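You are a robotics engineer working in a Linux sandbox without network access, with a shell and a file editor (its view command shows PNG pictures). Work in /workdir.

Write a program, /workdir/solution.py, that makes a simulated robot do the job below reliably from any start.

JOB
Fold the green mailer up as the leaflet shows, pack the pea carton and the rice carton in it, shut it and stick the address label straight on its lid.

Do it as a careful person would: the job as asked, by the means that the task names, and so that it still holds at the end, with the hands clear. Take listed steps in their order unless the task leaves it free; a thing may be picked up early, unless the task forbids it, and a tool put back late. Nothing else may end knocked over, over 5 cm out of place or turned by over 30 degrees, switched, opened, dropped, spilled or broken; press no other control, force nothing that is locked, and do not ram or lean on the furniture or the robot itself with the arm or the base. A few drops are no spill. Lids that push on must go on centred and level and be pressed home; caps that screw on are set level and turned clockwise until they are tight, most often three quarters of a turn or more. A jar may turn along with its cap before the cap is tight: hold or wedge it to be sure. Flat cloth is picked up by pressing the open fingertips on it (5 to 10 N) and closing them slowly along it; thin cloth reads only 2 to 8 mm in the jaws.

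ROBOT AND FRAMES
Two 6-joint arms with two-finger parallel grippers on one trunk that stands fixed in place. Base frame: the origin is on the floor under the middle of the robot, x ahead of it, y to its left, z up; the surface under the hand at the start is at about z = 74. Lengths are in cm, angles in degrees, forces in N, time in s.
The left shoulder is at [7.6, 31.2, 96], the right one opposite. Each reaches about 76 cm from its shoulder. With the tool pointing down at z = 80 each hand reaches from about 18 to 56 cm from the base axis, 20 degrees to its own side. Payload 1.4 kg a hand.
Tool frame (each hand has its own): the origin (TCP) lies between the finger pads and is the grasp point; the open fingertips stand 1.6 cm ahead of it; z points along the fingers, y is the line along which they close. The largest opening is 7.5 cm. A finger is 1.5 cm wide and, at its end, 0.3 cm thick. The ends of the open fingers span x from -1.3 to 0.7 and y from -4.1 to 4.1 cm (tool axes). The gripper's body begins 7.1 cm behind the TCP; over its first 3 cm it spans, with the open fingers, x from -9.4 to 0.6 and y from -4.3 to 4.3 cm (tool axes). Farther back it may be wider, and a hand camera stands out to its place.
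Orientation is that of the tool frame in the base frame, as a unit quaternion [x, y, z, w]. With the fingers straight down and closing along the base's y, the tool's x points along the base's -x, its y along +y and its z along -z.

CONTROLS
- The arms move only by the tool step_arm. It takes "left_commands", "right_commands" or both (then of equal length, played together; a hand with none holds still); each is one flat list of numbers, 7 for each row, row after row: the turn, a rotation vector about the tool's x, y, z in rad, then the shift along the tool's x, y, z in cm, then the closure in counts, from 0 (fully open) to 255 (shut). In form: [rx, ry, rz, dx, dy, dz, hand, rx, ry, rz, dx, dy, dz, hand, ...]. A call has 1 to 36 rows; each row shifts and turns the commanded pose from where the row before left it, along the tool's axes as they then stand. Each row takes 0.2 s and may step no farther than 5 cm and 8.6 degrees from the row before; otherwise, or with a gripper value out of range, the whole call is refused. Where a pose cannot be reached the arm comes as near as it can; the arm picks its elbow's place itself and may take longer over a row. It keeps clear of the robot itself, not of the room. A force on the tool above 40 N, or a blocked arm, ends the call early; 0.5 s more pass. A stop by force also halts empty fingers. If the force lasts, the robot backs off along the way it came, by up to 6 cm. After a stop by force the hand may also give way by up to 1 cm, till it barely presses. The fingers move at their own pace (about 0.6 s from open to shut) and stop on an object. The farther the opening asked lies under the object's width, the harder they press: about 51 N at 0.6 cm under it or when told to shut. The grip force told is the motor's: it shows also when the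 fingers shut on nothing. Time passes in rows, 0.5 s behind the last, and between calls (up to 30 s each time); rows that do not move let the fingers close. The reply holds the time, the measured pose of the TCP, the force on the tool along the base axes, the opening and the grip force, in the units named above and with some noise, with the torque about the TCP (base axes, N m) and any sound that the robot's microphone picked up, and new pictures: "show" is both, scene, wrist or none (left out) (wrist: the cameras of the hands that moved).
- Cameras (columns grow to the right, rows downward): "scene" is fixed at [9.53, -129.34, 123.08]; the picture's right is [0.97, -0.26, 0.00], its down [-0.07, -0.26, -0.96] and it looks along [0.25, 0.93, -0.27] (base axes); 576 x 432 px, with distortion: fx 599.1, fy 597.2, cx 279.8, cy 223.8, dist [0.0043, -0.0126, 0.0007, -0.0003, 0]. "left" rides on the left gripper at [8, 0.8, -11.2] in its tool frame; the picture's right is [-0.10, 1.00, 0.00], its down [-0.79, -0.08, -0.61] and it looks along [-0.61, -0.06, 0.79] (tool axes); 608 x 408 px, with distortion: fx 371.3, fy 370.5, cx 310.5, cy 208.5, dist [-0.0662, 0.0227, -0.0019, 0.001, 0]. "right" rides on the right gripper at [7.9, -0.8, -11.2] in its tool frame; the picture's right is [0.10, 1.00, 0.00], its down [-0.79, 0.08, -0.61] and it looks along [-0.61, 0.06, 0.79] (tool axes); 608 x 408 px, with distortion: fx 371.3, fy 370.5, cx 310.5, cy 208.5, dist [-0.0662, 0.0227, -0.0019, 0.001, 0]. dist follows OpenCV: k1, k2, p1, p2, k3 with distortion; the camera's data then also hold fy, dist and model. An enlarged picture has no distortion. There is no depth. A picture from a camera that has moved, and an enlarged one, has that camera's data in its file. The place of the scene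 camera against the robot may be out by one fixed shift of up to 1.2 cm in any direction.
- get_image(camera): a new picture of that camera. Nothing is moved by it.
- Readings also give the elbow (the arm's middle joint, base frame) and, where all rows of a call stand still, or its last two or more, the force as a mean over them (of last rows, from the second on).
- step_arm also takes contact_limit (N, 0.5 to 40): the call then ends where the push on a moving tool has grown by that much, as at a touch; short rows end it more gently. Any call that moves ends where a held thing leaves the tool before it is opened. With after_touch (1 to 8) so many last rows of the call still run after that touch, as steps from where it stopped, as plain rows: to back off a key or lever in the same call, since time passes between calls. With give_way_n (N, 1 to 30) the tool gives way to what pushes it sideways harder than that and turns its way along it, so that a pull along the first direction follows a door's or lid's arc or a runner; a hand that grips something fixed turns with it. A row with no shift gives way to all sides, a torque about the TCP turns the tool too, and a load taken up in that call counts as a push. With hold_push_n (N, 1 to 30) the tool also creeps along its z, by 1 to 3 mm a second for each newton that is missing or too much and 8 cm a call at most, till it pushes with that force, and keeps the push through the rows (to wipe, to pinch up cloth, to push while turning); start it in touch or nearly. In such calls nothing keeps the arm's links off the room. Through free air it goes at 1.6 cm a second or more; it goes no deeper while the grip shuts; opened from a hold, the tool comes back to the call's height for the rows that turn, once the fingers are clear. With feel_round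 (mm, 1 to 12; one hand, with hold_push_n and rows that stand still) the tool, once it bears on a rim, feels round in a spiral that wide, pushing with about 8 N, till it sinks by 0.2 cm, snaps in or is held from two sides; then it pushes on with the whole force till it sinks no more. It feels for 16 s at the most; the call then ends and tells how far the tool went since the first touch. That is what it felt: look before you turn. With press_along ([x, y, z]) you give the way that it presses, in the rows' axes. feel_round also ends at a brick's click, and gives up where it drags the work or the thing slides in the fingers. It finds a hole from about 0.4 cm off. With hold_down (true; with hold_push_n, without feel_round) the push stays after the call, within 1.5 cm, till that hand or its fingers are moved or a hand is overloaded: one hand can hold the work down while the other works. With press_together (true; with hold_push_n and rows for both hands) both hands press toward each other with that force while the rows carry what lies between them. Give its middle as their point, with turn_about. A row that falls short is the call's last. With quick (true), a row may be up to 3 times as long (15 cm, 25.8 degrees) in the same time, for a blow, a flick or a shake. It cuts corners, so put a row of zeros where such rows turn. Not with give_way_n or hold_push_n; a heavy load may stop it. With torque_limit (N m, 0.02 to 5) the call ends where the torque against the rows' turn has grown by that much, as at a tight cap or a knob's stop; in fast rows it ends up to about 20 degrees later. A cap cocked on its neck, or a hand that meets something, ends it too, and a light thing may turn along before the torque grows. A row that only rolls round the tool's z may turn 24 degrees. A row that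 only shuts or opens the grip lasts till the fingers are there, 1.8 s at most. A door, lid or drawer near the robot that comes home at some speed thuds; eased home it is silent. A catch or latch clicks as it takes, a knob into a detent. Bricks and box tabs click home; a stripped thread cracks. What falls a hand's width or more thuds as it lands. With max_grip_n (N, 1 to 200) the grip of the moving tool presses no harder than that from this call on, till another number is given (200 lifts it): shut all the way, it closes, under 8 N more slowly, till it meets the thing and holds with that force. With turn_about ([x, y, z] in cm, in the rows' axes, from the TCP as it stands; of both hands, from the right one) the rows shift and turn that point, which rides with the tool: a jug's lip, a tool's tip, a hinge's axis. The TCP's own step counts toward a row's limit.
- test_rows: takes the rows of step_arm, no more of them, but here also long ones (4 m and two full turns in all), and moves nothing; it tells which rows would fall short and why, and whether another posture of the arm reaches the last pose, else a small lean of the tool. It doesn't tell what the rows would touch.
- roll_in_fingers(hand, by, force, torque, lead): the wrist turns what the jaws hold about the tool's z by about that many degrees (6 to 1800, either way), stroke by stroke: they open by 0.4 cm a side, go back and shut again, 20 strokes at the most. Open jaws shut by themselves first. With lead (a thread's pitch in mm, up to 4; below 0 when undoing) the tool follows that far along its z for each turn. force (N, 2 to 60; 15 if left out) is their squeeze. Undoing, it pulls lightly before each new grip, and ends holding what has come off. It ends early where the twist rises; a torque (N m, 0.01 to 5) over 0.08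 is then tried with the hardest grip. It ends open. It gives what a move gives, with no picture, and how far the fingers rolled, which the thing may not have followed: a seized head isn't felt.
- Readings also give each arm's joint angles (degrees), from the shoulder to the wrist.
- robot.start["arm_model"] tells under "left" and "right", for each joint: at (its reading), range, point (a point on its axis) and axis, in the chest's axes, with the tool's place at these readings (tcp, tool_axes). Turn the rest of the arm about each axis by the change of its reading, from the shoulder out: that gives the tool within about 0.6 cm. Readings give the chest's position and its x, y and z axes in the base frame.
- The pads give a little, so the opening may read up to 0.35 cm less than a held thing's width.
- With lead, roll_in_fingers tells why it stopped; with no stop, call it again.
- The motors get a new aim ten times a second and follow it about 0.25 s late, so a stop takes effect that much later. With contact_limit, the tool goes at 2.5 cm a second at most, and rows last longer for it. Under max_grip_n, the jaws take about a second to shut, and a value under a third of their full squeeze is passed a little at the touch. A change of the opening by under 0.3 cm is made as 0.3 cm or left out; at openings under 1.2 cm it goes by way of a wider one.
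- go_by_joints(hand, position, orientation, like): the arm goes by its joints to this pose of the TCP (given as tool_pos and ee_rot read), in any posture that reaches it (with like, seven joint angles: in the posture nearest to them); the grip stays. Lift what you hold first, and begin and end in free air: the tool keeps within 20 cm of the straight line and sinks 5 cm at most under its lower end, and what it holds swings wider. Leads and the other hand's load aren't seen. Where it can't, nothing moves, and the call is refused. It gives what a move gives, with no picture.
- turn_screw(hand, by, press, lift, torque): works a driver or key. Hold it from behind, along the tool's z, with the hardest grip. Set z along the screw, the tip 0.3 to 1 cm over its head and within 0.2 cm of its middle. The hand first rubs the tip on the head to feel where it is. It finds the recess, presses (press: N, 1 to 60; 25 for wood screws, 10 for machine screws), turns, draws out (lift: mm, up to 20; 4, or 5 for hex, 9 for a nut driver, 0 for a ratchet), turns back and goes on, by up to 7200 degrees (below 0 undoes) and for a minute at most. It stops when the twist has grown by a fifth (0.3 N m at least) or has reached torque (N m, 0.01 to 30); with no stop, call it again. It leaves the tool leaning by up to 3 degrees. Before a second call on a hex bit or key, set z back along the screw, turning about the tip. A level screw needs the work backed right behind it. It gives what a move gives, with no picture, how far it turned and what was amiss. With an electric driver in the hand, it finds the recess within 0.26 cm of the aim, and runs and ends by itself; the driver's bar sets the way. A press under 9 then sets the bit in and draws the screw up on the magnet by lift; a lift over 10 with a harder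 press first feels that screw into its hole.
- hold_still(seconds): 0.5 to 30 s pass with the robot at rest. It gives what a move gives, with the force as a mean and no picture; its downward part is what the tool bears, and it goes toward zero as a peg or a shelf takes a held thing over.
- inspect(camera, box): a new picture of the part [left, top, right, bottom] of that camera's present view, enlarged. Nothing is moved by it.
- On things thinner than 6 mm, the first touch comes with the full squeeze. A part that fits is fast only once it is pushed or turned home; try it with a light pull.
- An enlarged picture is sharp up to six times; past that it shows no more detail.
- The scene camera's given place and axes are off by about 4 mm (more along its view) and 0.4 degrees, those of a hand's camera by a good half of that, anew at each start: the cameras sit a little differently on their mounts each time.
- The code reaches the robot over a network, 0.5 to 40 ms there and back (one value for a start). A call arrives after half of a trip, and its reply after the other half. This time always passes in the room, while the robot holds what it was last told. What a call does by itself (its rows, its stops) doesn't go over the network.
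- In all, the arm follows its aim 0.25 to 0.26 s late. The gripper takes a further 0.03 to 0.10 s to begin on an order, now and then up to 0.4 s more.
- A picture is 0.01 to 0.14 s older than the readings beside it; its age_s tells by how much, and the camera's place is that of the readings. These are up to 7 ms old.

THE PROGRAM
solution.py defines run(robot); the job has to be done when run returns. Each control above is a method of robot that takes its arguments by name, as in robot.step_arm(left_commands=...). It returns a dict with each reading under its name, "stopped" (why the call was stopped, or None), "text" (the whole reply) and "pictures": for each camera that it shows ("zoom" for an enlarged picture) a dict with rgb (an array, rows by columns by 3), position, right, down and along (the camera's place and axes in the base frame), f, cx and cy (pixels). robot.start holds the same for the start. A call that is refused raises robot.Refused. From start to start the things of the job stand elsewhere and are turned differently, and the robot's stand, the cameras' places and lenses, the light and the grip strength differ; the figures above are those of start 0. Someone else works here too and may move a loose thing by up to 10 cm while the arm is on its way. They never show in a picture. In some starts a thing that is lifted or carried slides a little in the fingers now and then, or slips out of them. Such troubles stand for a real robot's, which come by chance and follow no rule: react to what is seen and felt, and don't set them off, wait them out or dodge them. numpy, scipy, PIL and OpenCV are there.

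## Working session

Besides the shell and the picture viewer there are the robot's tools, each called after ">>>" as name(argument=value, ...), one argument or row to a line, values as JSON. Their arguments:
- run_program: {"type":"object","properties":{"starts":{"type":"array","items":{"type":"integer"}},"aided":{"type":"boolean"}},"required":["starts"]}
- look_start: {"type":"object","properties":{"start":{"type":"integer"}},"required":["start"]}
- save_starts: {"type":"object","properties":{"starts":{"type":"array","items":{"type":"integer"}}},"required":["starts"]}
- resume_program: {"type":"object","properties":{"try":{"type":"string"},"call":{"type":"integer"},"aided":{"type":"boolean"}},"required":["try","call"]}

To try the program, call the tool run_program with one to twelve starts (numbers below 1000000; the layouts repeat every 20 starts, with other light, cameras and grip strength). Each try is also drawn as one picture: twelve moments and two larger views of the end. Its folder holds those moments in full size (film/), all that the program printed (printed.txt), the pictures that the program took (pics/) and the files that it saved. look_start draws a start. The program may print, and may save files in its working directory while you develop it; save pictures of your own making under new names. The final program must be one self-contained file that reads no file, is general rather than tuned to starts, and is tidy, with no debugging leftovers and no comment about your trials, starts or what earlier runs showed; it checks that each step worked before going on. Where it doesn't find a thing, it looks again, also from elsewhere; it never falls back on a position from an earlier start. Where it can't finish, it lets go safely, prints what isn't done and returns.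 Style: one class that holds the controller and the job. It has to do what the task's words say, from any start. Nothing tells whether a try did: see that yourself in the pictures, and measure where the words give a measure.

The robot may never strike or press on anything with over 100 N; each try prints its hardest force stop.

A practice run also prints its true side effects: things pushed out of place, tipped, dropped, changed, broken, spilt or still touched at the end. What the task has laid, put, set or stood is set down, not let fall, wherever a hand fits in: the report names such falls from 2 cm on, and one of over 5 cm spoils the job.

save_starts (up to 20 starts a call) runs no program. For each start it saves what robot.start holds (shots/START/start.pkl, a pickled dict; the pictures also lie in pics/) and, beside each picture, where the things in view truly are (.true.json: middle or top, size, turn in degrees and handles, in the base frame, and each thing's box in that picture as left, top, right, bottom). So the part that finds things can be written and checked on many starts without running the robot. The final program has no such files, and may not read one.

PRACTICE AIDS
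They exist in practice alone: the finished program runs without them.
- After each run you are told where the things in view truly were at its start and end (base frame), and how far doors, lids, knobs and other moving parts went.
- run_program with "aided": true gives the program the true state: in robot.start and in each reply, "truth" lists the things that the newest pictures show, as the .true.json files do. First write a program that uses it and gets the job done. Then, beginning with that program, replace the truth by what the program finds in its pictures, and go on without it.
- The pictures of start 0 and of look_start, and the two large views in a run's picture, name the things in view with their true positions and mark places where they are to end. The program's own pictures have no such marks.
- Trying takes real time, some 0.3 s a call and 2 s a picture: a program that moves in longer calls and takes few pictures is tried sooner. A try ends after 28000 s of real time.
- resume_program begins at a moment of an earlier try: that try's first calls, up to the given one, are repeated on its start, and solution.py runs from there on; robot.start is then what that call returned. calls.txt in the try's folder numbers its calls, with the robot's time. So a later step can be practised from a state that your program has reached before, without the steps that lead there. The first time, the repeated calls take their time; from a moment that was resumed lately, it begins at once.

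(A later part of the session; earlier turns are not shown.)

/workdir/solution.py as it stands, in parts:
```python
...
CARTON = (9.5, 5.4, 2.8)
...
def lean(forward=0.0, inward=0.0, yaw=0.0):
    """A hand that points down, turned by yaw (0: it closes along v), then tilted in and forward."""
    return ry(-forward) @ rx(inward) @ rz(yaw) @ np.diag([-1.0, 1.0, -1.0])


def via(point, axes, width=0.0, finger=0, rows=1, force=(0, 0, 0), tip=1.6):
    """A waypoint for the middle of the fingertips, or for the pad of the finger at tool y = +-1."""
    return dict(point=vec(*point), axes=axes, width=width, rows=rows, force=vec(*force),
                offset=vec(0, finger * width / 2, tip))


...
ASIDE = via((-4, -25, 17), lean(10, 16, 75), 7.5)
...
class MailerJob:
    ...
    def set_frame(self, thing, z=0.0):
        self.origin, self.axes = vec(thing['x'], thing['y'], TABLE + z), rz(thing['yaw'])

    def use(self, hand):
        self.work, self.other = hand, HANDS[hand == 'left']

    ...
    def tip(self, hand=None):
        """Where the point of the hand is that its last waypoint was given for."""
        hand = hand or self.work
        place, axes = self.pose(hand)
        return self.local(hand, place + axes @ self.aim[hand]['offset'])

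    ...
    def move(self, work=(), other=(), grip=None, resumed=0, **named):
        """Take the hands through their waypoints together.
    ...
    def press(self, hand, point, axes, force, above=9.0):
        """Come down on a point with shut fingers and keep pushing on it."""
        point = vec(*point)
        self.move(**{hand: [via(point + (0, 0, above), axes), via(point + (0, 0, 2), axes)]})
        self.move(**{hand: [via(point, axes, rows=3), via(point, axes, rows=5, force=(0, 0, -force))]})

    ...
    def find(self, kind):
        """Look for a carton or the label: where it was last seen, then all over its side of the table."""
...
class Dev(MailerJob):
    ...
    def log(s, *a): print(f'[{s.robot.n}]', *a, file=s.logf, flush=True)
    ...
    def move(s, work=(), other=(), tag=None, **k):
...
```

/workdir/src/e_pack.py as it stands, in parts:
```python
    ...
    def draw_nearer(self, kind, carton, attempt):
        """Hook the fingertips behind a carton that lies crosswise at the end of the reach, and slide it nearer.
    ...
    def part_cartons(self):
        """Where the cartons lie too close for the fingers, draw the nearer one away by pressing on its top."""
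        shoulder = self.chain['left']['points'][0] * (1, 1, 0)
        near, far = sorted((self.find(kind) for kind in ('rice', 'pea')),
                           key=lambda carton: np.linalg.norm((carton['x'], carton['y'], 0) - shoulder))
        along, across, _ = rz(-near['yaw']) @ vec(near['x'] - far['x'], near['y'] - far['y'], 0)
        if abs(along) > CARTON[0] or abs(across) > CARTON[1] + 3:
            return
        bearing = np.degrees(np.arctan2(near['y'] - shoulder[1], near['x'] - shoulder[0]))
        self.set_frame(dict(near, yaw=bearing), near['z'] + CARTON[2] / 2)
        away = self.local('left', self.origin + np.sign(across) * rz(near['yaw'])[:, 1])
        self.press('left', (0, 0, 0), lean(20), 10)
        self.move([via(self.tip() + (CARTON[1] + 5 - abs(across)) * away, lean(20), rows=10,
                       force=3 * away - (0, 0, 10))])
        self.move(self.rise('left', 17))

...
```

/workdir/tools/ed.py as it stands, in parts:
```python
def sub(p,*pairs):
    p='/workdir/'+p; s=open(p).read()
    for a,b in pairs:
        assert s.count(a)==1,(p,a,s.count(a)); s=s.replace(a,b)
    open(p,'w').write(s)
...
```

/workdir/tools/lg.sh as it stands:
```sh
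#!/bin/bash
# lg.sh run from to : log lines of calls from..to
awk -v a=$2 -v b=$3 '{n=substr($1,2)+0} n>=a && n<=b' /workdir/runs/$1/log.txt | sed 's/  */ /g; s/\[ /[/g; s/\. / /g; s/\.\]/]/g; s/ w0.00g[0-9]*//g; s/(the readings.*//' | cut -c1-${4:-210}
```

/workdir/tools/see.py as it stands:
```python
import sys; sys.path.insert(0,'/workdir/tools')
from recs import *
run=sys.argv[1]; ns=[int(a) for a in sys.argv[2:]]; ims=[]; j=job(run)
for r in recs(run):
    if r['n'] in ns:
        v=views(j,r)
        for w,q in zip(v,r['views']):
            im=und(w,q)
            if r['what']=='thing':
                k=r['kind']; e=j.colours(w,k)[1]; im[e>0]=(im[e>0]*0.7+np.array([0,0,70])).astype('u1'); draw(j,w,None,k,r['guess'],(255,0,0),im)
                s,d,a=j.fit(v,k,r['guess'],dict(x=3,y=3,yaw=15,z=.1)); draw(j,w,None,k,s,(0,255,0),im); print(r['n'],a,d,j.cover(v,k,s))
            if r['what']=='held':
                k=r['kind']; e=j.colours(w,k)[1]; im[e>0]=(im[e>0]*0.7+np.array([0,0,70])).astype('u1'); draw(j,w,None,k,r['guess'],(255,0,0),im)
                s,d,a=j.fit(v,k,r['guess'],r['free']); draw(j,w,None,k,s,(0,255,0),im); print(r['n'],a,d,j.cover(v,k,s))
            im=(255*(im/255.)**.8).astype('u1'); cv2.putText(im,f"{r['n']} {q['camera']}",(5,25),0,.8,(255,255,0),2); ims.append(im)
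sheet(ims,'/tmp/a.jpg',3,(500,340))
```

```bash
cd /workdir; for r in 427 439 421 422; do echo == $r; tools/lg.sh 124_start$r 1 999 200 | sed -n '/STEP 8/,$p' | grep -v "park.both\|LOOK\|look_down" | head -48; done
```

```text
== 427
[61] STEP 8 pack p 0 t 62.5 real 239
[62] pack L[-3.1 -26.2 19 ] d[-0.1 -0.2 -0 ] F[2 0 0] w7.51g0 a0 R[-3.9 -25 17 ] d[0.1 0 0 ] F[1 2 -1] w7.51g0 a1 >> x=37.7 y=-9.3 yaw=-3
[64] THING rice err [-0.1 0.31 -0.08] -0.6 true [33.2, 30.7, 76.3] 131.0 0 {}
[66] THING pea err [-0.12 0.24 -0.04] -0.0 true [40.9, 38.5, 76.3] 138.0 0 {}
[66] SABOTAGE -0.9112864428392774 10.857267780213533
[67] pack.press L[0 -0.2 2 ] d[0 -0.2 0 ] F[0 2 2] a0 
[68] pack.press L[-0.2 -0.1 0.1] d[-0.2 -0.1 0.1] F[-3 -1 16] a0 
[69] pack L[1.6 -1.6 0.1] d[-2.2 1.7 -0.1] F[-6 3 15] a7 >> rice[34.8, 32.0, 76.3]131.0/0
[70] pack L[1.9 -1.4 12.1] d[0.3 0.2 0.3] F[-1 1 -2] a1 
[71] pack L[-3.1 -26.1 19.2] d[-0.1 -0.1 0.2] F[-6 -4 -2] w7.51g0 a0 R[-3.9 -25 17 ] d[0.1 -0 0 ] F[1 2 0] w7.51g0 a0 
[73] THING pea err [-0.06 0.12 -0.04] -0.1 true [40.9, 38.6, 76.3] 138.0 0 {}
[74] come_over L[-1.7 -0.1 6.9] d[-0.2 -0.1 -0.1] F[-1 2 2] w7.51g0 a0 
[75] THING pea err [-0.25 0.04 -0.02] 0.2 true [40.9, 38.6, 76.3] 138.0 0 {}
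[76] pick_carton L[-1 -0.2 2 ] d[0 -0.2 -0 ] F[0 -1 2] w7.51g0 a0 
[77] pick_carton L[-1.1 -0.2 1.9] d[-0.1 -0.2 -0.1] F[-1 0 1] w5.37g25 a0 
[78] pick_carton L[-2.3 -0.3 10.2] d[-0.3 -0.3 -0.3] F[1 0 -4] w5.37g25 a1 >> pea [40.1, 39.5, 84.6]138.0/1
[79] pack L[-1.3 3.9 10.7] d[-0.1 0 0.2] F[-4 -9 -1] w5.37g25 a0 >> pea [37.4, -13.0, 83.5]177.0/1
[82] THING pea err [-0.21 -0.39 0.24] -0.5 true [37.4, -13.0, 83.5] 177.0 1 {'pitch': np.float64(1.1), 'roll': np.float64(0.2)}
[82] doubt {'x': np.float64(0.16), 'y': np.float64(0.15), 'z': np.float64(0.08), 'yaw': np.float64(0.59), 'pitch': np.float64(0.5), 'roll': np.float64(0.93)} 175
[83] pack L[-1.2 3.7 2.8] d[-0.6 -0.2 0.2] F[-4 -5 5] w5.37g25 a1 >> pea [37.5, -12.8, 75.8]176.0/1
[84] pack L[-1.6 4 9.5] d[-0.1 0.1 0.1] F[2 3 -3] w6.47g0 a0 
[85] pack L[-1.6 3.8 17.1] d[-0 -0.2 0.1] F[-2 -3 -3] w7.47g0 a0 
[90] DONE pack p | 37.7 -9.3 -3
[90] STEP 9 pack r 0 t 110.1 real 314
[91] pack L[-3 -26.1 19 ] d[0 -0.1 -0 ] F[5 4 2] w7.47g0 a0 R[-3.8 -25.1 17 ] d[0.2 -0.1 0 ] F[0 0 2] w7.51g0 a1 
[93] THING rice err [-0.03 0.23 -0.11] -0.8 true [34.8, 32.0, 76.3] 131.0 0 {}
[94] come_over L[-1.4 0 7 ] d[0.1 0 -0 ] F[-1 1 2] w7.47g0 a0 
[95] THING rice None [34.8, 32.0, 76.3]
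[96] come_over L[-3.1 -0.1 15.1] d[-0.1 -0.1 0.1] F[1 1 -4] w7.47g0 a0 
[97] pack L[-3.2 -0.4 16.7] d[-0.1 -0.2 0 ] F[1 2 -2] w7.47g0 a0 
[103] FAILED pack r | 37.7 -9.3 -3
[103] STEP 9 pack r 1 t 124.1 real 337
[106] pack L[-3.1 -26.1 19.1] d[-0.1 -0.1 0.1] F[4 1 0] w7.47g0 a0 R[-3.8 -25.1 17.2] d[0.2 -0.1 0.2] F[0 0 1] w7.51g0 a1 
[108] THING rice err [-0.04 0.26 -0.09] -0.8 true [34.8, 32.0, 76.3] 131.0 0 {}
[109] come_over L[-1.6 -0 7 ] d[-0.1 -0 -0 ] F[0 -2 1] w7.47g0 a0 
[110] THING rice None [34.8, 32.0, 76.3]
[111] come_over L[-3.1 -0.1 14.9] d[-0.1 -0.1 -0.1] F[1 1 -2] w7.47g0 a0 
[112] pack L[-3.1 -0.3 16.6] d[-0 -0.2 0.1] F[0 1 -1] w7.47g0 a0 
[118] FAILED pack r | 37.7 -9.3 -3
[118] STEP 9 pack r 2 t 138.4 real 359
[121] pack L[-2.8 -26.1 18.9] d[0.2 -0.1 -0.1] F[3 1 1] w7.47g0 a0 R[-3.8 -24.9 17.3] d[0.2 0.1 0.3] F[1 2 2] w7.51g0 a1 
[123] THING rice err [-0.04 0.27 -0.09] -0.9 true [34.8, 32.0, 76.3] 131.0 0 {}
[124] come_over L[-1.7 0 7 ] d[-0.2 0 0 ] F[-1 0 3] w7.47g0 a1 
[125] THING rice None [34.8, 32.0, 76.3]
[126] pick_carton L[-1.1 -0.1 1.9] d[-0.1 -0.1 -0.1] F[-1 0 3] w7.47g0 a0 
[127] pick_carton L[-1.1 0.1 1.8] d[-0.1 0.1 -0.2] F[0 -1 1] w5.37g25 a0 
[128] pick_carton L[-2.3 -0.1 10.3] d[-0.3 -0.1 -0.2] F[1 1 -5] w5.37g25 a1 >> rice[34.2, 33.1, 84.8]130.0/1
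[129] pack L[-1.4 -3.9 10.7] d[-0.2 0 0.2] F[-2 -5 -1] w5.37g25 a0 >> rice[37.8, -5.2, 83.9]177.0/1
== 439
[59] STEP 8 pack p 0 t 55.5 real 201
[60] pack L[-2.9 -26 19 ] d[0.1 0 0 ] F[-5 1 -2] w7.50g0 a0 R[-3.9 -24.9 17.1] d[0.1 0.1 0.1] F[3 1 0] w7.46g0 a0 >> y=3.3
[62] THING rice err [-0.16 0.31 0.04] 0.0 true [41.1, 42.3, 76.3] -174.0 0 {}
[64] THING pea err [0.1 0.88 -0.04] 0.2 true [39.3, 53.1, 76.3] -167.0 0 {}
[64] SABOTAGE 0.3272527255312395 -11.471995712707733
[65] pack.press L[-0.2 0.1 1.9] d[-0.2 0.1 -0.1] F[-4 0 1] a1 
[66] pack.press L[-0.1 0.2 0.1] d[-0.1 0.2 0.1] F[-2 0 14] a1 
[67] pack L[1.2 -4.5 0.2] d[-0.1 0.9 0.1] F[-2 5 14] a3 >> rice[40.8, 46.7, 76.3]-174.0/0
[68] pack L[1.1 -4.2 11.8] d[-0 0.3 -0 ] F[0 0 -3] a0 
[69] pack L[-3 -25.9 18.9] d[-0 0.1 -0.1] F[0 -1 -1] w7.50g0 a0 R[-3.9 -25 17.1] d[0.1 0 0.1] F[3 2 0] w7.46g0 a0 
[71] THING pea err [0.09 0.93 -0.05] 0.2 true [39.3, 53.1, 76.3] -167.0 0 {}
[72] come_over L[-1.4 -0.1 6.9] d[0.1 -0.1 -0.1] F[-1 -1 3] w7.50g0 a0 
[73] THING pea err [0.04 0.47 0.04] -0.5 true [39.3, 53.1, 76.3] -167.0 0 {}
[74] pick_carton L[0.3 -0.1 4.5] d[1.3 -0.1 2.5] F[-4 0 14] w7.50g0 a4 >> rice[42.3, 47.1, 76.3]-174.0/0
[75] pack L[0.4 0.3 16.3] d[0 0.3 0.3] F[0 0 -3] w7.50g0 a0 
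[81] FAILED pack p | 39.1 3.3 0
[81] STEP 8 pack p 1 t 89.5 real 268
[84] pack L[-2.8 -26 18.9] d[0.2 -0 -0.1] F[-1 0 0] w7.50g0 a0 R[-3.9 -25 17 ] d[0.1 -0 0 ] F[7 2 2] w7.46g0 a0 
[86] THING rice err [-0.18 0.29 0.03] 0.5 true [42.4, 47.1, 76.3] -174.0 0 {}
[88] THING pea err [0.11 0.88 -0.04] 0.0 true [39.3, 53.1, 76.3] -167.0 0 {}
[89] part_cartons.press L[-0 -0.2 2.1] d[-0 -0.2 0.1] F[0 1 2] a0 
[90] part_cartons.press L[-0.2 -0.3 0.2] d[-0.2 -0.3 0.2] F[0 0 14] a0 
[91] part_cartons L[-1.1 2.7 0.2] d[0.2 -0.3 -0 ] F[3 -4 8] a2 >> rice[42.7, 44.3, 76.3]-175.0/0
[92] part_cartons L[-0.9 2.6 11.8] d[0.3 -0.1 0 ] F[4 0 0] a0 
[94] THING pea err [0.13 0.97 -0.07] 0.6 true [39.3, 53.1, 76.3] -167.0 0 {}
[95] come_over L[-1.6 -0 6.9] d[-0.1 -0 -0.1] F[-2 2 2] w7.50g0 a1 
[96] THING pea err [0.07 0.51 0.02] -0.5 true [39.3, 53.1, 76.3] -167.0 0 {}
[97] pick_carton L[-1.1 0.1 2.1] d[-0.1 0.1 0.1] F[-1 -1 3] w7.50g0 a0 
[98] pick_carton L[-1.1 -0 2 ] d[-0.1 -0 0 ] F[-2 2 2] w5.38g24 a0 
[99] pick_carton L[-2.2 0.1 10.4] d[-0.2 0.1 -0.1] F[2 -1 -4] w5.38g24 a1 >> pea [38.2, 52.9, 84.1]-167.0/2
[100] pack L[-1.4 4.1 10.5] d[-0.2 0.2 0 ] F[-4 -6 -1] w5.38g24 a0 >> pea [38.7, -0.4, 83.5]-180.0/1
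[103] THING pea err [-0.04 -0.32 0.13] 0.2 true [38.7, -0.4, 83.5] -180.0 1 {'pitch': np.float64(1.1), 'roll': np.float64(-0.6)}
[103] doubt {'x': np.float64(0.15), 'y': np.float64(0.16), 'z': np.float64(0.08), 'yaw': np.float64(0.57), 'pitch': np.float64(0.52), 'roll': np.float64(0.93)} 181
[104] pack L[-1.2 3.8 2.7] d[-0.8 -0.1 0.1] F[-4 -3 6] w5.38g24 a1 >> pea [38.8, -0.2, 75.8]180.0/1
[105] pack L[-1.3 4 9.3] d[0.1 0.1 -0.1] F[0 1 -4] w6.46g0 a0 
[106] pack L[-1.4 4.2 16.9] d[-0 0.2 -0.1] F[0 -1 -2] w7.50g0 a0 
[111] DONE pack p | 39.2 3.3 0
[111] STEP 9 pack r 0 t 134.1 real 341
[112] pack L[-2.9 -26 19 ] d[0.1 0 0 ] F[-4 0 -2] w7.50g0 a0 R[-4 -25 17.1] d[0 0 0.1] F[4 1 1] w7.46g0 a0 
[114] THING rice err [-0.09 0.34 0.08] 1.0 true [42.7, 44.3, 76.3] -175.0 0 {}
[115] come_over L[-1.6 -0 6.9] d[-0.1 -0 -0.1] F[0 -1 2] w7.50g0 a0 
[116] THING rice err [-0.06 0.21 0.1 ] -0.1 true [42.7, 44.3, 76.3] -175.0 0 {}
[117] pick_carton L[-1.1 0.1 1.9] d[-0.1 0.1 -0.1] F[0 1 2] w7.50g0 a0 
[118] pick_carton L[-1.1 0.2 1.9] d[-0.1 0.2 -0.1] F[-1 -1 2] w5.38g24 a1 
[119] pick_carton L[-2.3 0.3 10.1] d[-0.3 0.3 -0.4] F[0 0 -4] w5.38g25 a1 >> rice[41.4, 43.9, 84.5]-175.0/1
[120] pack L[-1.4 -3.7 10.4] d[-0.2 0.2 -0.1] F[-3 -3 -2] w5.38g25 a0 >> rice[39.0, 7.3, 83.8]-179.0/1
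[123] THING rice err [0.02 -0.17 0.02] 0.0 true [39.0, 7.3, 83.8] -179.0 1 {'pitch': np.float64(2.5), 'roll': np.float64(-1.5)}
[123] doubt {'x': np.float64(0.16), 'y': np.float64(0.18), 'z': np.float64(0.1), 'yaw': np.float64(1.27), 'pitch': np.float64(1.1), 'roll': np.float64(1.44)} 107
== 421
[50] STEP 8 pack p 0 t 46.8 real 147
[51] pack L[-2.9 -26.1 19.1] d[0.1 -0.1 0.1] F[3 1 0] w7.45g0 a0 R[-3.8 -25 17.3] d[0.2 0 0.3] F[2 1 1] w7.45g0 a1 >> x=39.4 y=-1.7 yaw=3
[54] THING rice err [-0.19 0.41 -0.01] 0.1 true [50.9, 32.5, 76.3] -94.0 0 {}
[56] THING pea err [-0.18 0.26 0.01] 0.5 true [39.9, 32.5, 76.3] -87.0 0 {}
[56] SABOTAGE 0.5188220516809572 10.985679674569859
[57] pack.press L[-0 -0.1 2 ] d[-0 -0.1 -0 ] F[1 1 1] a0 
[58] pack.press L[-0.1 -0.1 -0.1] d[-0.1 -0.1 -0.1] F[1 0 12] a0 
[59] pack L[0.2 0.1 -0.3] d[-4.9 0 -0.2] F[-11 -1 18] a11 
[60] pack L[0.4 0.1 11.8] d[0.1 -0 0.1] F[0 -1 -3] a0 
[61] pack L[-3 -26 19] d[-0 -0 -0] F[5 2 1] w7.50g0 a0 R[-3.9 -25 17.2] d[0.1 -0 0.2] F[2 1 0] w7.45g0 a0 
[63] THING pea err [-0.26 0.25 0.01] 0.6 true [40.3, 32.5, 76.3] -87.0 0 {}
[64] come_over L[-1.4 0.1 7 ] d[0.1 0.1 -0 ] F[0 -1 2] w7.50g0 a0 
[65] THING pea err [-0.2 0.18 -0.01] 0.3 true [40.3, 32.5, 76.3] -87.0 0 {}
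[66] pick_carton L[-1 0 1.9] d[0 0 -0.1] F[0 1 1] w7.50g0 a0 
[67] pick_carton L[-0.9 -0.2 1.8] d[0.1 -0.2 -0.2] F[-1 -1 1] w5.37g26 a0 
[68] pick_carton L[-1.9 -0.2 10.3] d[0.1 -0.2 -0.2] F[2 0 -4] w5.37g26 a1 >> pea [40.1, 31.6, 84.7]-86.0/0
[69] pack L[-1.2 4.1 10.4] d[0 0.2 -0.1] F[-3 -6 -1] w5.37g26 a0 >> pea [39.4, -5.4, 83.7]-178.0/0
[72] THING pea err [-0.06 -0.17 0.14] 0.1 true [39.4, -5.4, 83.7] -178.0 0 {'pitch': np.float64(0.3), 'roll': np.float64(-0.7)}
[72] doubt {'x': np.float64(0.15), 'y': np.float64(0.16), 'z': np.float64(0.08), 'yaw': np.float64(0.88), 'pitch': np.float64(0.52), 'roll': np.float64(0.85)} 165
[73] pack L[-0.9 3.7 2.4] d[-0.4 -0.2 0.1] F[-4 -2 5] w5.37g26 a1 >> pea [39.6, -5.1, 75.7]-178.0/1
[74] pack L[-1.2 4 9 ] d[0.1 0.1 -0.1] F[1 -1 -3] w6.46g0 a0 
[75] pack L[-1.1 3.9 16.9] d[0 -0.1 -0.1] F[-2 -4 -3] w7.50g0 a0 
[80] DONE pack p | 39.5 -1.7 3
[80] STEP 9 pack r 0 t 95.8 real 282
[81] pack L[-3 -25.9 19 ] d[-0 0.1 0 ] F[0 0 -2] w7.50g0 a0 R[-3.9 -25 17.1] d[0.1 0 0.1] F[2 0 2] w7.45g0 a0 
[84] THING rice err [-0.17 0.39 -0.01] 0.3 true [50.9, 32.5, 76.3] -94.0 0 {}
[85] come_over L[-1.6 0 6.9] d[-0.1 0 -0.1] F[-1 0 1] w7.50g0 a0 
[86] THING rice err [-0.03 0.15 -0.05] 0.4 true [50.9, 32.5, 76.3] -94.0 0 {}
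[87] pick_carton L[-1 0.2 2 ] d[0 0.2 0 ] F[0 1 1] w7.50g0 a0 
[88] pick_carton L[-0.9 0.1 1.9] d[0.1 0.1 -0.1] F[1 -4 1] w5.37g25 a0 
[89] pick_carton L[-2.1 -0.1 9.9] d[-0.1 -0.1 -0.6] F[1 -3 -4] w5.37g26 a1 >> rice[50.7, 31.5, 84.1]-93.0/1
[90] pack L[-1.1 -3.8 10.4] d[0.1 0.1 -0.1] F[-4 -6 0] w5.37g25 a0 >> rice[39.2, 2.5, 83.7]-177.0/1
[93] THING rice err [0.07 -0.17 -0.25] -0.6 true [39.2, 2.5, 83.7] -177.0 1 {'pitch': np.float64(5.0), 'roll': np.float64(-8.9)}
[93] doubt {'x': np.float64(0.16), 'y': np.float64(0.19), 'z': np.float64(0.08), 'yaw': np.float64(1.33), 'pitch': np.float64(0.63), 'roll': np.float64(1.07)} 126
[94] pack L[-1 -4 2.6] d[-0.4 -0.1 0.1] F[-2 -2 7] w5.37g26 a1 >> rice[39.4, 2.6, 76.0]-178.0/3
[95] pack L[-1.4 -3.7 9.2] d[0.2 0.2 -0.1] F[1 -2 -1] w6.45g0 a0 
[96] pack L[-1.2 -3.5 17.1] d[0.1 0.2 0.1] F[-1 -2 -2] w7.45g0 a0 
[101] DONE pack r | 39.5 -1.7 3
[101] END 127.4
== 422
[72] STEP 8 pack p 0 t 72.8 real 200
[73] pack L[-2.9 -26 19.1] d[0.1 0 0.1] F[1 -1 2] w7.50g0 a0 R[-4 -24.9 17.1] d[0 0.1 0.1] F[5 -2 2] w7.45g0 a0 >> x=44.7 yaw=-3
[76] THING rice err [0.13 0.43 -0.04] -0.7 true [62.4, 22.1, 76.3] -89.0 0 {}
[78] THING pea err [0.09 0.03 -0.03] -0.4 true [51.4, 21.3, 76.3] -82.0 0 {}
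[78] SABOTAGE 0.2628300255061047 11.09982104608787
[79] pack.press L[0.1 0 2 ] d[0.1 0 -0 ] F[-3 0 2] a0 
[80] pack.press L[-0.1 0.1 0.1] d[-0.1 0.1 0.1] F[1 0 16] a1 
[81] pack L[3 -1.1 0.1] d[-2 0.5 -0 ] F[-11 2 13] a5 >> pea [54.4, 21.7, 76.3]-82.0/0
[82] pack L[3.3 -1 11.3] d[0.2 0.1 -0.5] F[-4 0 -1] a0 
[83] pack L[-2.9 -26 19 ] d[0.1 -0 -0 ] F[3 0 0] w7.50g0 a0 R[-4 -24.9 17 ] d[-0 0.1 0 ] F[2 1 0] w7.45g0 a0 
[85] THING pea err [0.06 0.24 -0.02] -0.2 true [54.5, 21.7, 76.3] -82.0 0 {}
[86] come_over L[-1.4 -0.1 7.2] d[0.1 -0.1 0.2] F[-1 0 3] w7.50g0 a0 
[88] THING pea err [-0.01 -0.12 -0.02] -0.7 true [54.5, 21.7, 76.3] -82.0 0 {}
[89] pick_carton L[-0.9 -0.1 2.2] d[0.1 -0.1 0.2] F[-1 0 2] w7.50g0 a0 
[90] pick_carton L[-0.9 0.1 1.7] d[0.1 0.1 -0.3] F[0 0 1] w5.38g21 a0 
[91] pick_carton L[-1.9 0.1 10 ] d[0.1 0.1 -0.5] F[1 1 -3] w5.38g22 a1 >> pea [54.1, 22.4, 84.5]-83.0/1
[92] pack L[-1.5 3.6 9.9] d[-0.3 -0.3 -0.6] F[-4 -6 -2] w5.38g21 a2 >> pea [44.6, -13.7, 84.2]-3.0/2
[96] THING pea err [0.02 -0.51 0.16] -0.3 true [44.1, -13.2, 82.7] -3.0 1 {'pitch': np.float64(-0.6), 'roll': np.float64(-0.7)}
[96] doubt {'x': np.float64(0.15), 'y': np.float64(0.15), 'z': np.float64(0.08), 'yaw': np.float64(0.84), 'pitch': np.float64(0.53), 'roll': np.float64(0.86)} 170
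[97] pack L[-1.2 3.9 2.5] d[-0.7 0 -0.3] F[-2 0 3] w5.38g21 a1 >> pea [44.3, -13.5, 75.7]-3.0/0
[98] pack L[-1.5 4.2 9.7] d[-0 0.3 0.1] F[-1 -1 -1] w6.45g0 a3 
[99] pack L[-1.6 4.1 17.1] d[-0.1 -0.1 0.1] F[-4 -5 0] w7.45g0 a4 
[104] DONE pack p | 44.8 -10.1 -3
[104] STEP 9 pack r 0 t 124.2 real 272
[105] pack L[-3.3 -26.1 18.7] d[-0.3 -0.1 -0.3] F[1 1 0] w7.45g0 a1 R[-4 -24.9 16.8] d[-0 0.1 -0.2] F[-3 1 0] w7.45g0 a0 
[108] THING rice err [0.19 0.44 -0.06] -0.5 true [62.4, 22.1, 76.3] -89.0 0 {}
[109] come_over L[-1.5 -0.1 7.1] d[0 -0.1 0.1] F[0 0 2] w7.45g0 a0 
[111] THING rice err [0.58 0.28 -0.11] -0.4 true [62.4, 22.1, 76.3] -89.0 0 {}
[112] draw_nearer L[-2.4 0.1 9 ] d[0.1 0.1 -0 ] F[1 -1 -2] w4.95g0 a0 >> rice[55.3, 21.9, 76.3]-89.0/0
[115] THING rice err [0.13 0.2 -0.06] -0.0 true [55.3, 21.9, 76.3] -89.0 0 {}
[116] come_over L[-1.5 -0 6.9] d[0 -0 -0.1] F[-1 1 0] w7.45g0 a0 
[118] THING rice err [0.22 -0.29 -0.1 ] -1.0 true [55.3, 21.9, 76.3] -89.0 0 {}
[119] pick_carton L[-0.9 -0 2.1] d[0.1 -0 0.1] F[-1 0 2] w7.45g0 a0 
[120] pick_carton L[-0.9 0 1.9] d[0.1 0 -0.1] F[0 0 2] w5.38g26 a0 
[121] pick_carton L[-1.9 0.3 9.3] d[0.1 0.3 -1.2] F[0 -1 -3] w5.38g26 a1 >> rice[55.2, 22.7, 83.9]-89.0/1
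[122] pack L[-1.1 -3.9 10.5] d[0.1 0 0 ] F[-5 -6 -2] w5.38g27 a0 >> rice[44.7, -5.8, 83.8]-2.0/1
[125] THING rice err [0.18 -0.43 -0.34] -0.4 true [44.7, -5.8, 83.8] -2.0 1 {'pitch': np.float64(6.0), 'roll': np.float64(-7.7)}
[125] doubt {'x': np.float64(0.16), 'y': np.float64(0.18), 'z': np.float64(0.08), 'yaw': np.float64(1.51), 'pitch': np.float64(0.69), 'roll': np.float64(1.29)} 93
[126] pack L[-1.2 -4.1 2.7] d[-0.5 -0.2 -0 ] F[-3 -2 4] w5.38g26 a1 >> rice[44.7, -5.7, 76.1]-2.0/4
[127] pack L[-1.3 -3.9 9.3] d[0.2 0 -0.2] F[1 1 -3] w6.45g0 a0 
[128] pack L[-1.3 -3.9 16.7] d[0.1 0 -0.3] F[0 0 -3] w7.45g0 a0 
[133] DONE pack r | 44.8 -10.1 -3
[133] END 174.2
```

```bash
cd /workdir/tools; python3 see.py 124_start427 93 95 110 125; cd ..; for r in 432 436 425 430; do echo == $r; tools/lg.sh 124_start$r 1 999 200 | sed -n '/SABOTAGE/,$p' | head -4 | tail -1; done
```

```text
93 76 {'x': np.float64(0.23526925697682183), 'y': np.float64(0.23206477444741486), 'yaw': np.float64(0.8084944766508747), 'z': np.float64(0.09433479446371346)} [49.34  2.69]
95 36 {'x': np.float64(0.2687747709376273), 'y': np.float64(0.24985707602060103), 'yaw': np.float64(1.25176440221323), 'z': np.float64(0.09357108197812)} [11.64 24.21]
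110 32 {'x': np.float64(0.27067733496923435), 'y': np.float64(0.2545636676947986), 'yaw': np.float64(1.3093384499607748), 'z': np.float64(0.09390102608259186)} [11.85 23.19]
125 32 {'x': np.float64(0.2748784522748719), 'y': np.float64(0.2608329110688101), 'yaw': np.float64(1.4791945120446501), 'z': np.float64(0.09412387389168769)} [11.62 23.65]
== 432
[75] pack L[3.6 -0.3 -0.1] d[-1.6 0.3 -0 ] F[-12 1 13] a4 >> pea [55.4, 28.9, 76.3]-85.0/0
== 436
[73] pack L[1.1 -0.3 -3 ] d[-2 0.1 -0.9] F[-7 1 11] a4 
== 425
[74] pack L[2.7 1.5 -2.8] d[-0.8 0.1 -1.5] F[-4 0 2] a2 
== 430
[60] pack L[0 -0.2 -0.1] d[-5 -0.2 -0.1] F[-10 -1 20] a10 
```

View /tmp/a.jpg

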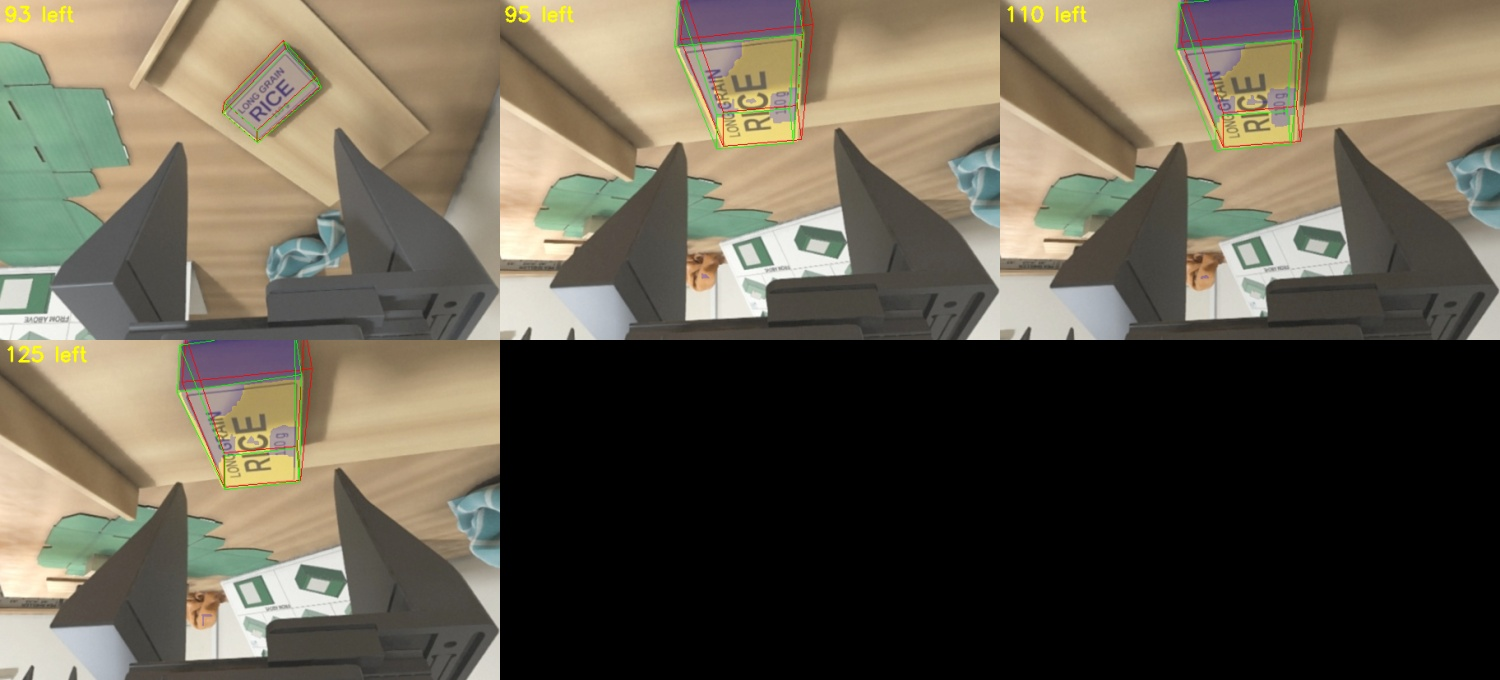

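```bash
cd /workdir; for r in 436 425 430; do echo == $r; tools/lg.sh 124_start$r 1 999 200 | sed -n '/STEP 8/,$p' | head -16; done
```

```text
== 436
[64] STEP 8 pack p 0 t 59.5 real 174
[65] pack L[-3.1 -26.1 19 ] d[-0.1 -0.1 0 ] F[4 1 1] w7.48g0 a0 R[-3.9 -25 17 ] d[0.1 -0 0 ] F[2 1 0] w7.48g0 a0 >> y=-6.9 yaw=0
[66] look_down_at L[0 -9 21.8] d[0 0 0] F[1 -6 -3] w7.48g0 a0 
[68] THING rice err [0.41 0.15 0.01] 0.0 true [57.8, 25.7, 76.3] -98.0 0 {}
[69] look_down_at L[-0.1 -4.5 21.7] d[-0.1 0 -0.1] F[-1 4 1] w7.48g0 a0 
[70] THING pea err [0.25 0.09 0.03] 0.5 true [46.8, 26.4, 76.3] -91.0 0 {}
[70] SABOTAGE 0.5306827169725733 11.166493752793546
[71] pack.press L[-0 0 2] d[-0 0 -0] F[1 0 1] a0 >> pea [41.0, 26.6, 76.3]-91.0/0
[72] pack.press L[-2.4 0 -2 ] d[-2.4 0 -2 ] F[-2 -1 3] a5 
[73] pack L[1.1 -0.3 -3 ] d[-2 0.1 -0.9] F[-7 1 11] a4 
[74] pack L[1 -0.1 11.8] d[-0 0.1 0.1] F[-1 1 -2] a0 
[75] pack L[-3.4 -26 19.1] d[-0.4 0 0.1] F[-2 -1 -1] w7.51g0 a0 R[-4 -25 17] d[0 -0 -0] F[3 0 0] w7.48g0 a0 
[76] look_down_at L[0.1 -4.5 21.9] d[0.1 -0 0.1] F[1 -5 -2] w7.51g0 a0 
[77] THING pea err [0.21 -0.08 0.03] -0.0 true [41.0, 26.6, 76.3] -91.0 0 {}
[78] come_over L[-1.4 -0.1 7 ] d[0.1 -0.1 -0 ] F[-1 0 1] w7.51g0 a0 
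[79] THING pea err [-0.03 -0.3 0.02] -0.5 true [41.0, 26.6, 76.3] -91.0 0 {}
== 425
[66] STEP 8 pack p 0 t 61.1 real 176
[67] pack L[-2.9 -26.1 18.9] d[0.1 -0.1 -0.1] F[0 1 0] w7.49g0 a0 R[-4 -25.1 16.9] d[0 -0.1 -0.1] F[4 2 2] w7.49g0 a0 >> x=39.3 yaw=-1
[68] look_down_at L[0 -8.9 21.6] d[0 0.1 -0.2] F[-1 -4 -2] w7.49g0 a0 
[69] THING rice err [-0.16 0.51 0.02] -0.5 true [49.5, 34.0, 76.3] -102.0 0 {}
[70] look_down_at L[0 -4.4 21.7] d[0 0.1 -0.1] F[-1 3 1] w7.49g0 a0 
[71] THING pea err [-0.28 0.4 0.03] -0.1 true [38.6, 35.6, 76.3] -95.0 0 {}
[71] SABOTAGE 0.512628547165632 11.106619715359669
[72] pack.press L[0.2 -0.1 1.9] d[0.2 -0.1 -0.1] F[0 -1 3] a0 >> pea [32.8, 35.1, 76.3]-99.0/0
[73] pack.press L[-1.7 -0 -1.4] d[-1.7 -0 -1.4] F[-2 -1 6] a4 
[74] pack L[2.7 1.5 -2.8] d[-0.8 0.1 -1.5] F[-4 0 2] a2 
[75] pack L[3 1.7 12 ] d[0.3 0.1 0.2] F[0 -1 -2] a1 
[76] pack L[-2.7 -26.1 19 ] d[0.3 -0.1 0 ] F[1 0 -2] w7.49g0 a0 R[-4.1 -25.1 16.9] d[-0.1 -0.1 -0.1] F[2 1 1] w7.49g0 a0 
[77] look_down_at L[-0 -4.3 21.9] d[-0 0.2 0.1] F[-1 -4 -2] w7.49g0 a0 
[78] THING pea err [-0.19 0.35 0.04] 0.3 true [32.7, 35.1, 76.3] -99.0 0 {}
[79] come_over L[-1.6 0 6.7] d[-0.1 0 -0.3] F[0 0 2] w7.49g0 a0 
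[80] THING pea err [-0.08 0.3 0.01] -0.1 true [32.7, 35.1, 76.3] -99.0 0 {}
== 430
[52] STEP 8 pack p 0 t 49.1 real 185
[53] pack L[-3.1 -26.1 19 ] d[-0.1 -0.1 0 ] F[1 0 1] w7.52g0 a0 R[-4 -24.9 17.1] d[0 0.1 0.1] F[3 2 1] w7.48g0 a0 >> x=39.1 y=0.1 yaw=-2
[54] look_down_at L[0.2 -9.1 21.8] d[0.2 -0.1 0 ] F[0 -3 -2] w7.52g0 a0 
[55] THING rice err [-0.12 0.38 0.01] -0.0 true [48.6, 34.7, 76.3] -91.0 0 {}
[56] look_down_at L[0.1 -4.5 21.8] d[0.1 0 -0 ] F[0 4 0] w7.52g0 a0 
[57] THING pea err [-0.16 0.28 -0 ] 0.4 true [37.6, 34.1, 76.3] -84.0 0 {}
[57] SABOTAGE 0.5425352098990028 11.041447379088911
[58] pack.press L[-0.1 -0.1 2 ] d[-0.1 -0.1 0 ] F[0 0 2] a0 
[59] pack.press L[-0.3 -0.1 -0 ] d[-0.3 -0.1 -0 ] F[1 1 14] a1 
[60] pack L[0 -0.2 -0.1] d[-5 -0.2 -0.1] F[-10 -1 20] a10 
[61] pack L[0.1 -0.4 12 ] d[0.1 -0.2 0.3] F[-1 0 -2] a1 
[62] pack L[-2.9 -26.2 19 ] d[0.1 -0.2 0 ] F[-2 0 -2] w7.52g0 a0 R[-4 -24.9 17 ] d[-0 0.1 0 ] F[2 0 1] w7.48g0 a0 
[63] look_down_at L[0.1 -4.4 21.8] d[0.1 0.1 -0 ] F[0 -2 -1] w7.52g0 a0 
[64] THING pea err [-0.16 0.21 0 ] 0.5 true [37.7, 34.1, 76.3] -84.0 0 {}
[65] come_over L[-1.5 -0.1 6.8] d[0 -0.1 -0.2] F[0 -1 1] w7.52g0 a0 
[66] THING pea err [-0.1 0.23 0.01] 0.2 true [37.7, 34.1, 76.3] -84.0 0 {}
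```

```bash
cd /workdir; python3 - <<'E'
import sys; sys.path.insert(0,'/workdir/tools')
from ed import sub
sub('src/e_pack.py',
("""        self.press('left', (0, 0, 0), lean(20), 10)
        self.move([via(self.tip() + (CARTON[1] + 5 - abs(across)) * away, lean(20), rows=10,
                       force=3 * away - (0, 0, 10))])
""",
"""        self.press('left', (0, 0, 0), lean(20), 7)
        if self.tip()[2] > -0.8:
            self.move([via(self.tip() + (CARTON[1] + 5 - abs(across)) * away, lean(20), rows=10,
                           force=4 * away - (0, 0, 7))])
"""))
E
cat > tools/x_near.py <<'E'
class Near(Dev):
    def steps(s):
        a = super().steps(); return [a[0], a[8], a[9]]
    def pack(s, kind, v, attempt):
        global STRETCHED
        if kind == 'pea' and attempt == 0:
            s.use('left'); s.move([via((-3, -26, 19), lean(10, 0, 30), 7.5)], [ASIDE])
            keep, STRETCHED = STRETCHED, 10
            s.draw_nearer('rice', s.find('rice'), 2); s.log('SABOTAGE')
            STRETCHED = keep; s.set_frame(s.mailer)
        return super().pack(kind, v, attempt)
def run(robot):
    j = Near(robot); j.TRIES = 3; j.TRACE = {'pack'}
    j.run(); j.log('END', j.reading['clock'])
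E
tools/mk2.sh exp tools/x_near.py; python3 -c "import ast;ast.parse(open('solution.py').read())"; awk 'length>120' src/*.py
```

```text
(no output)
```

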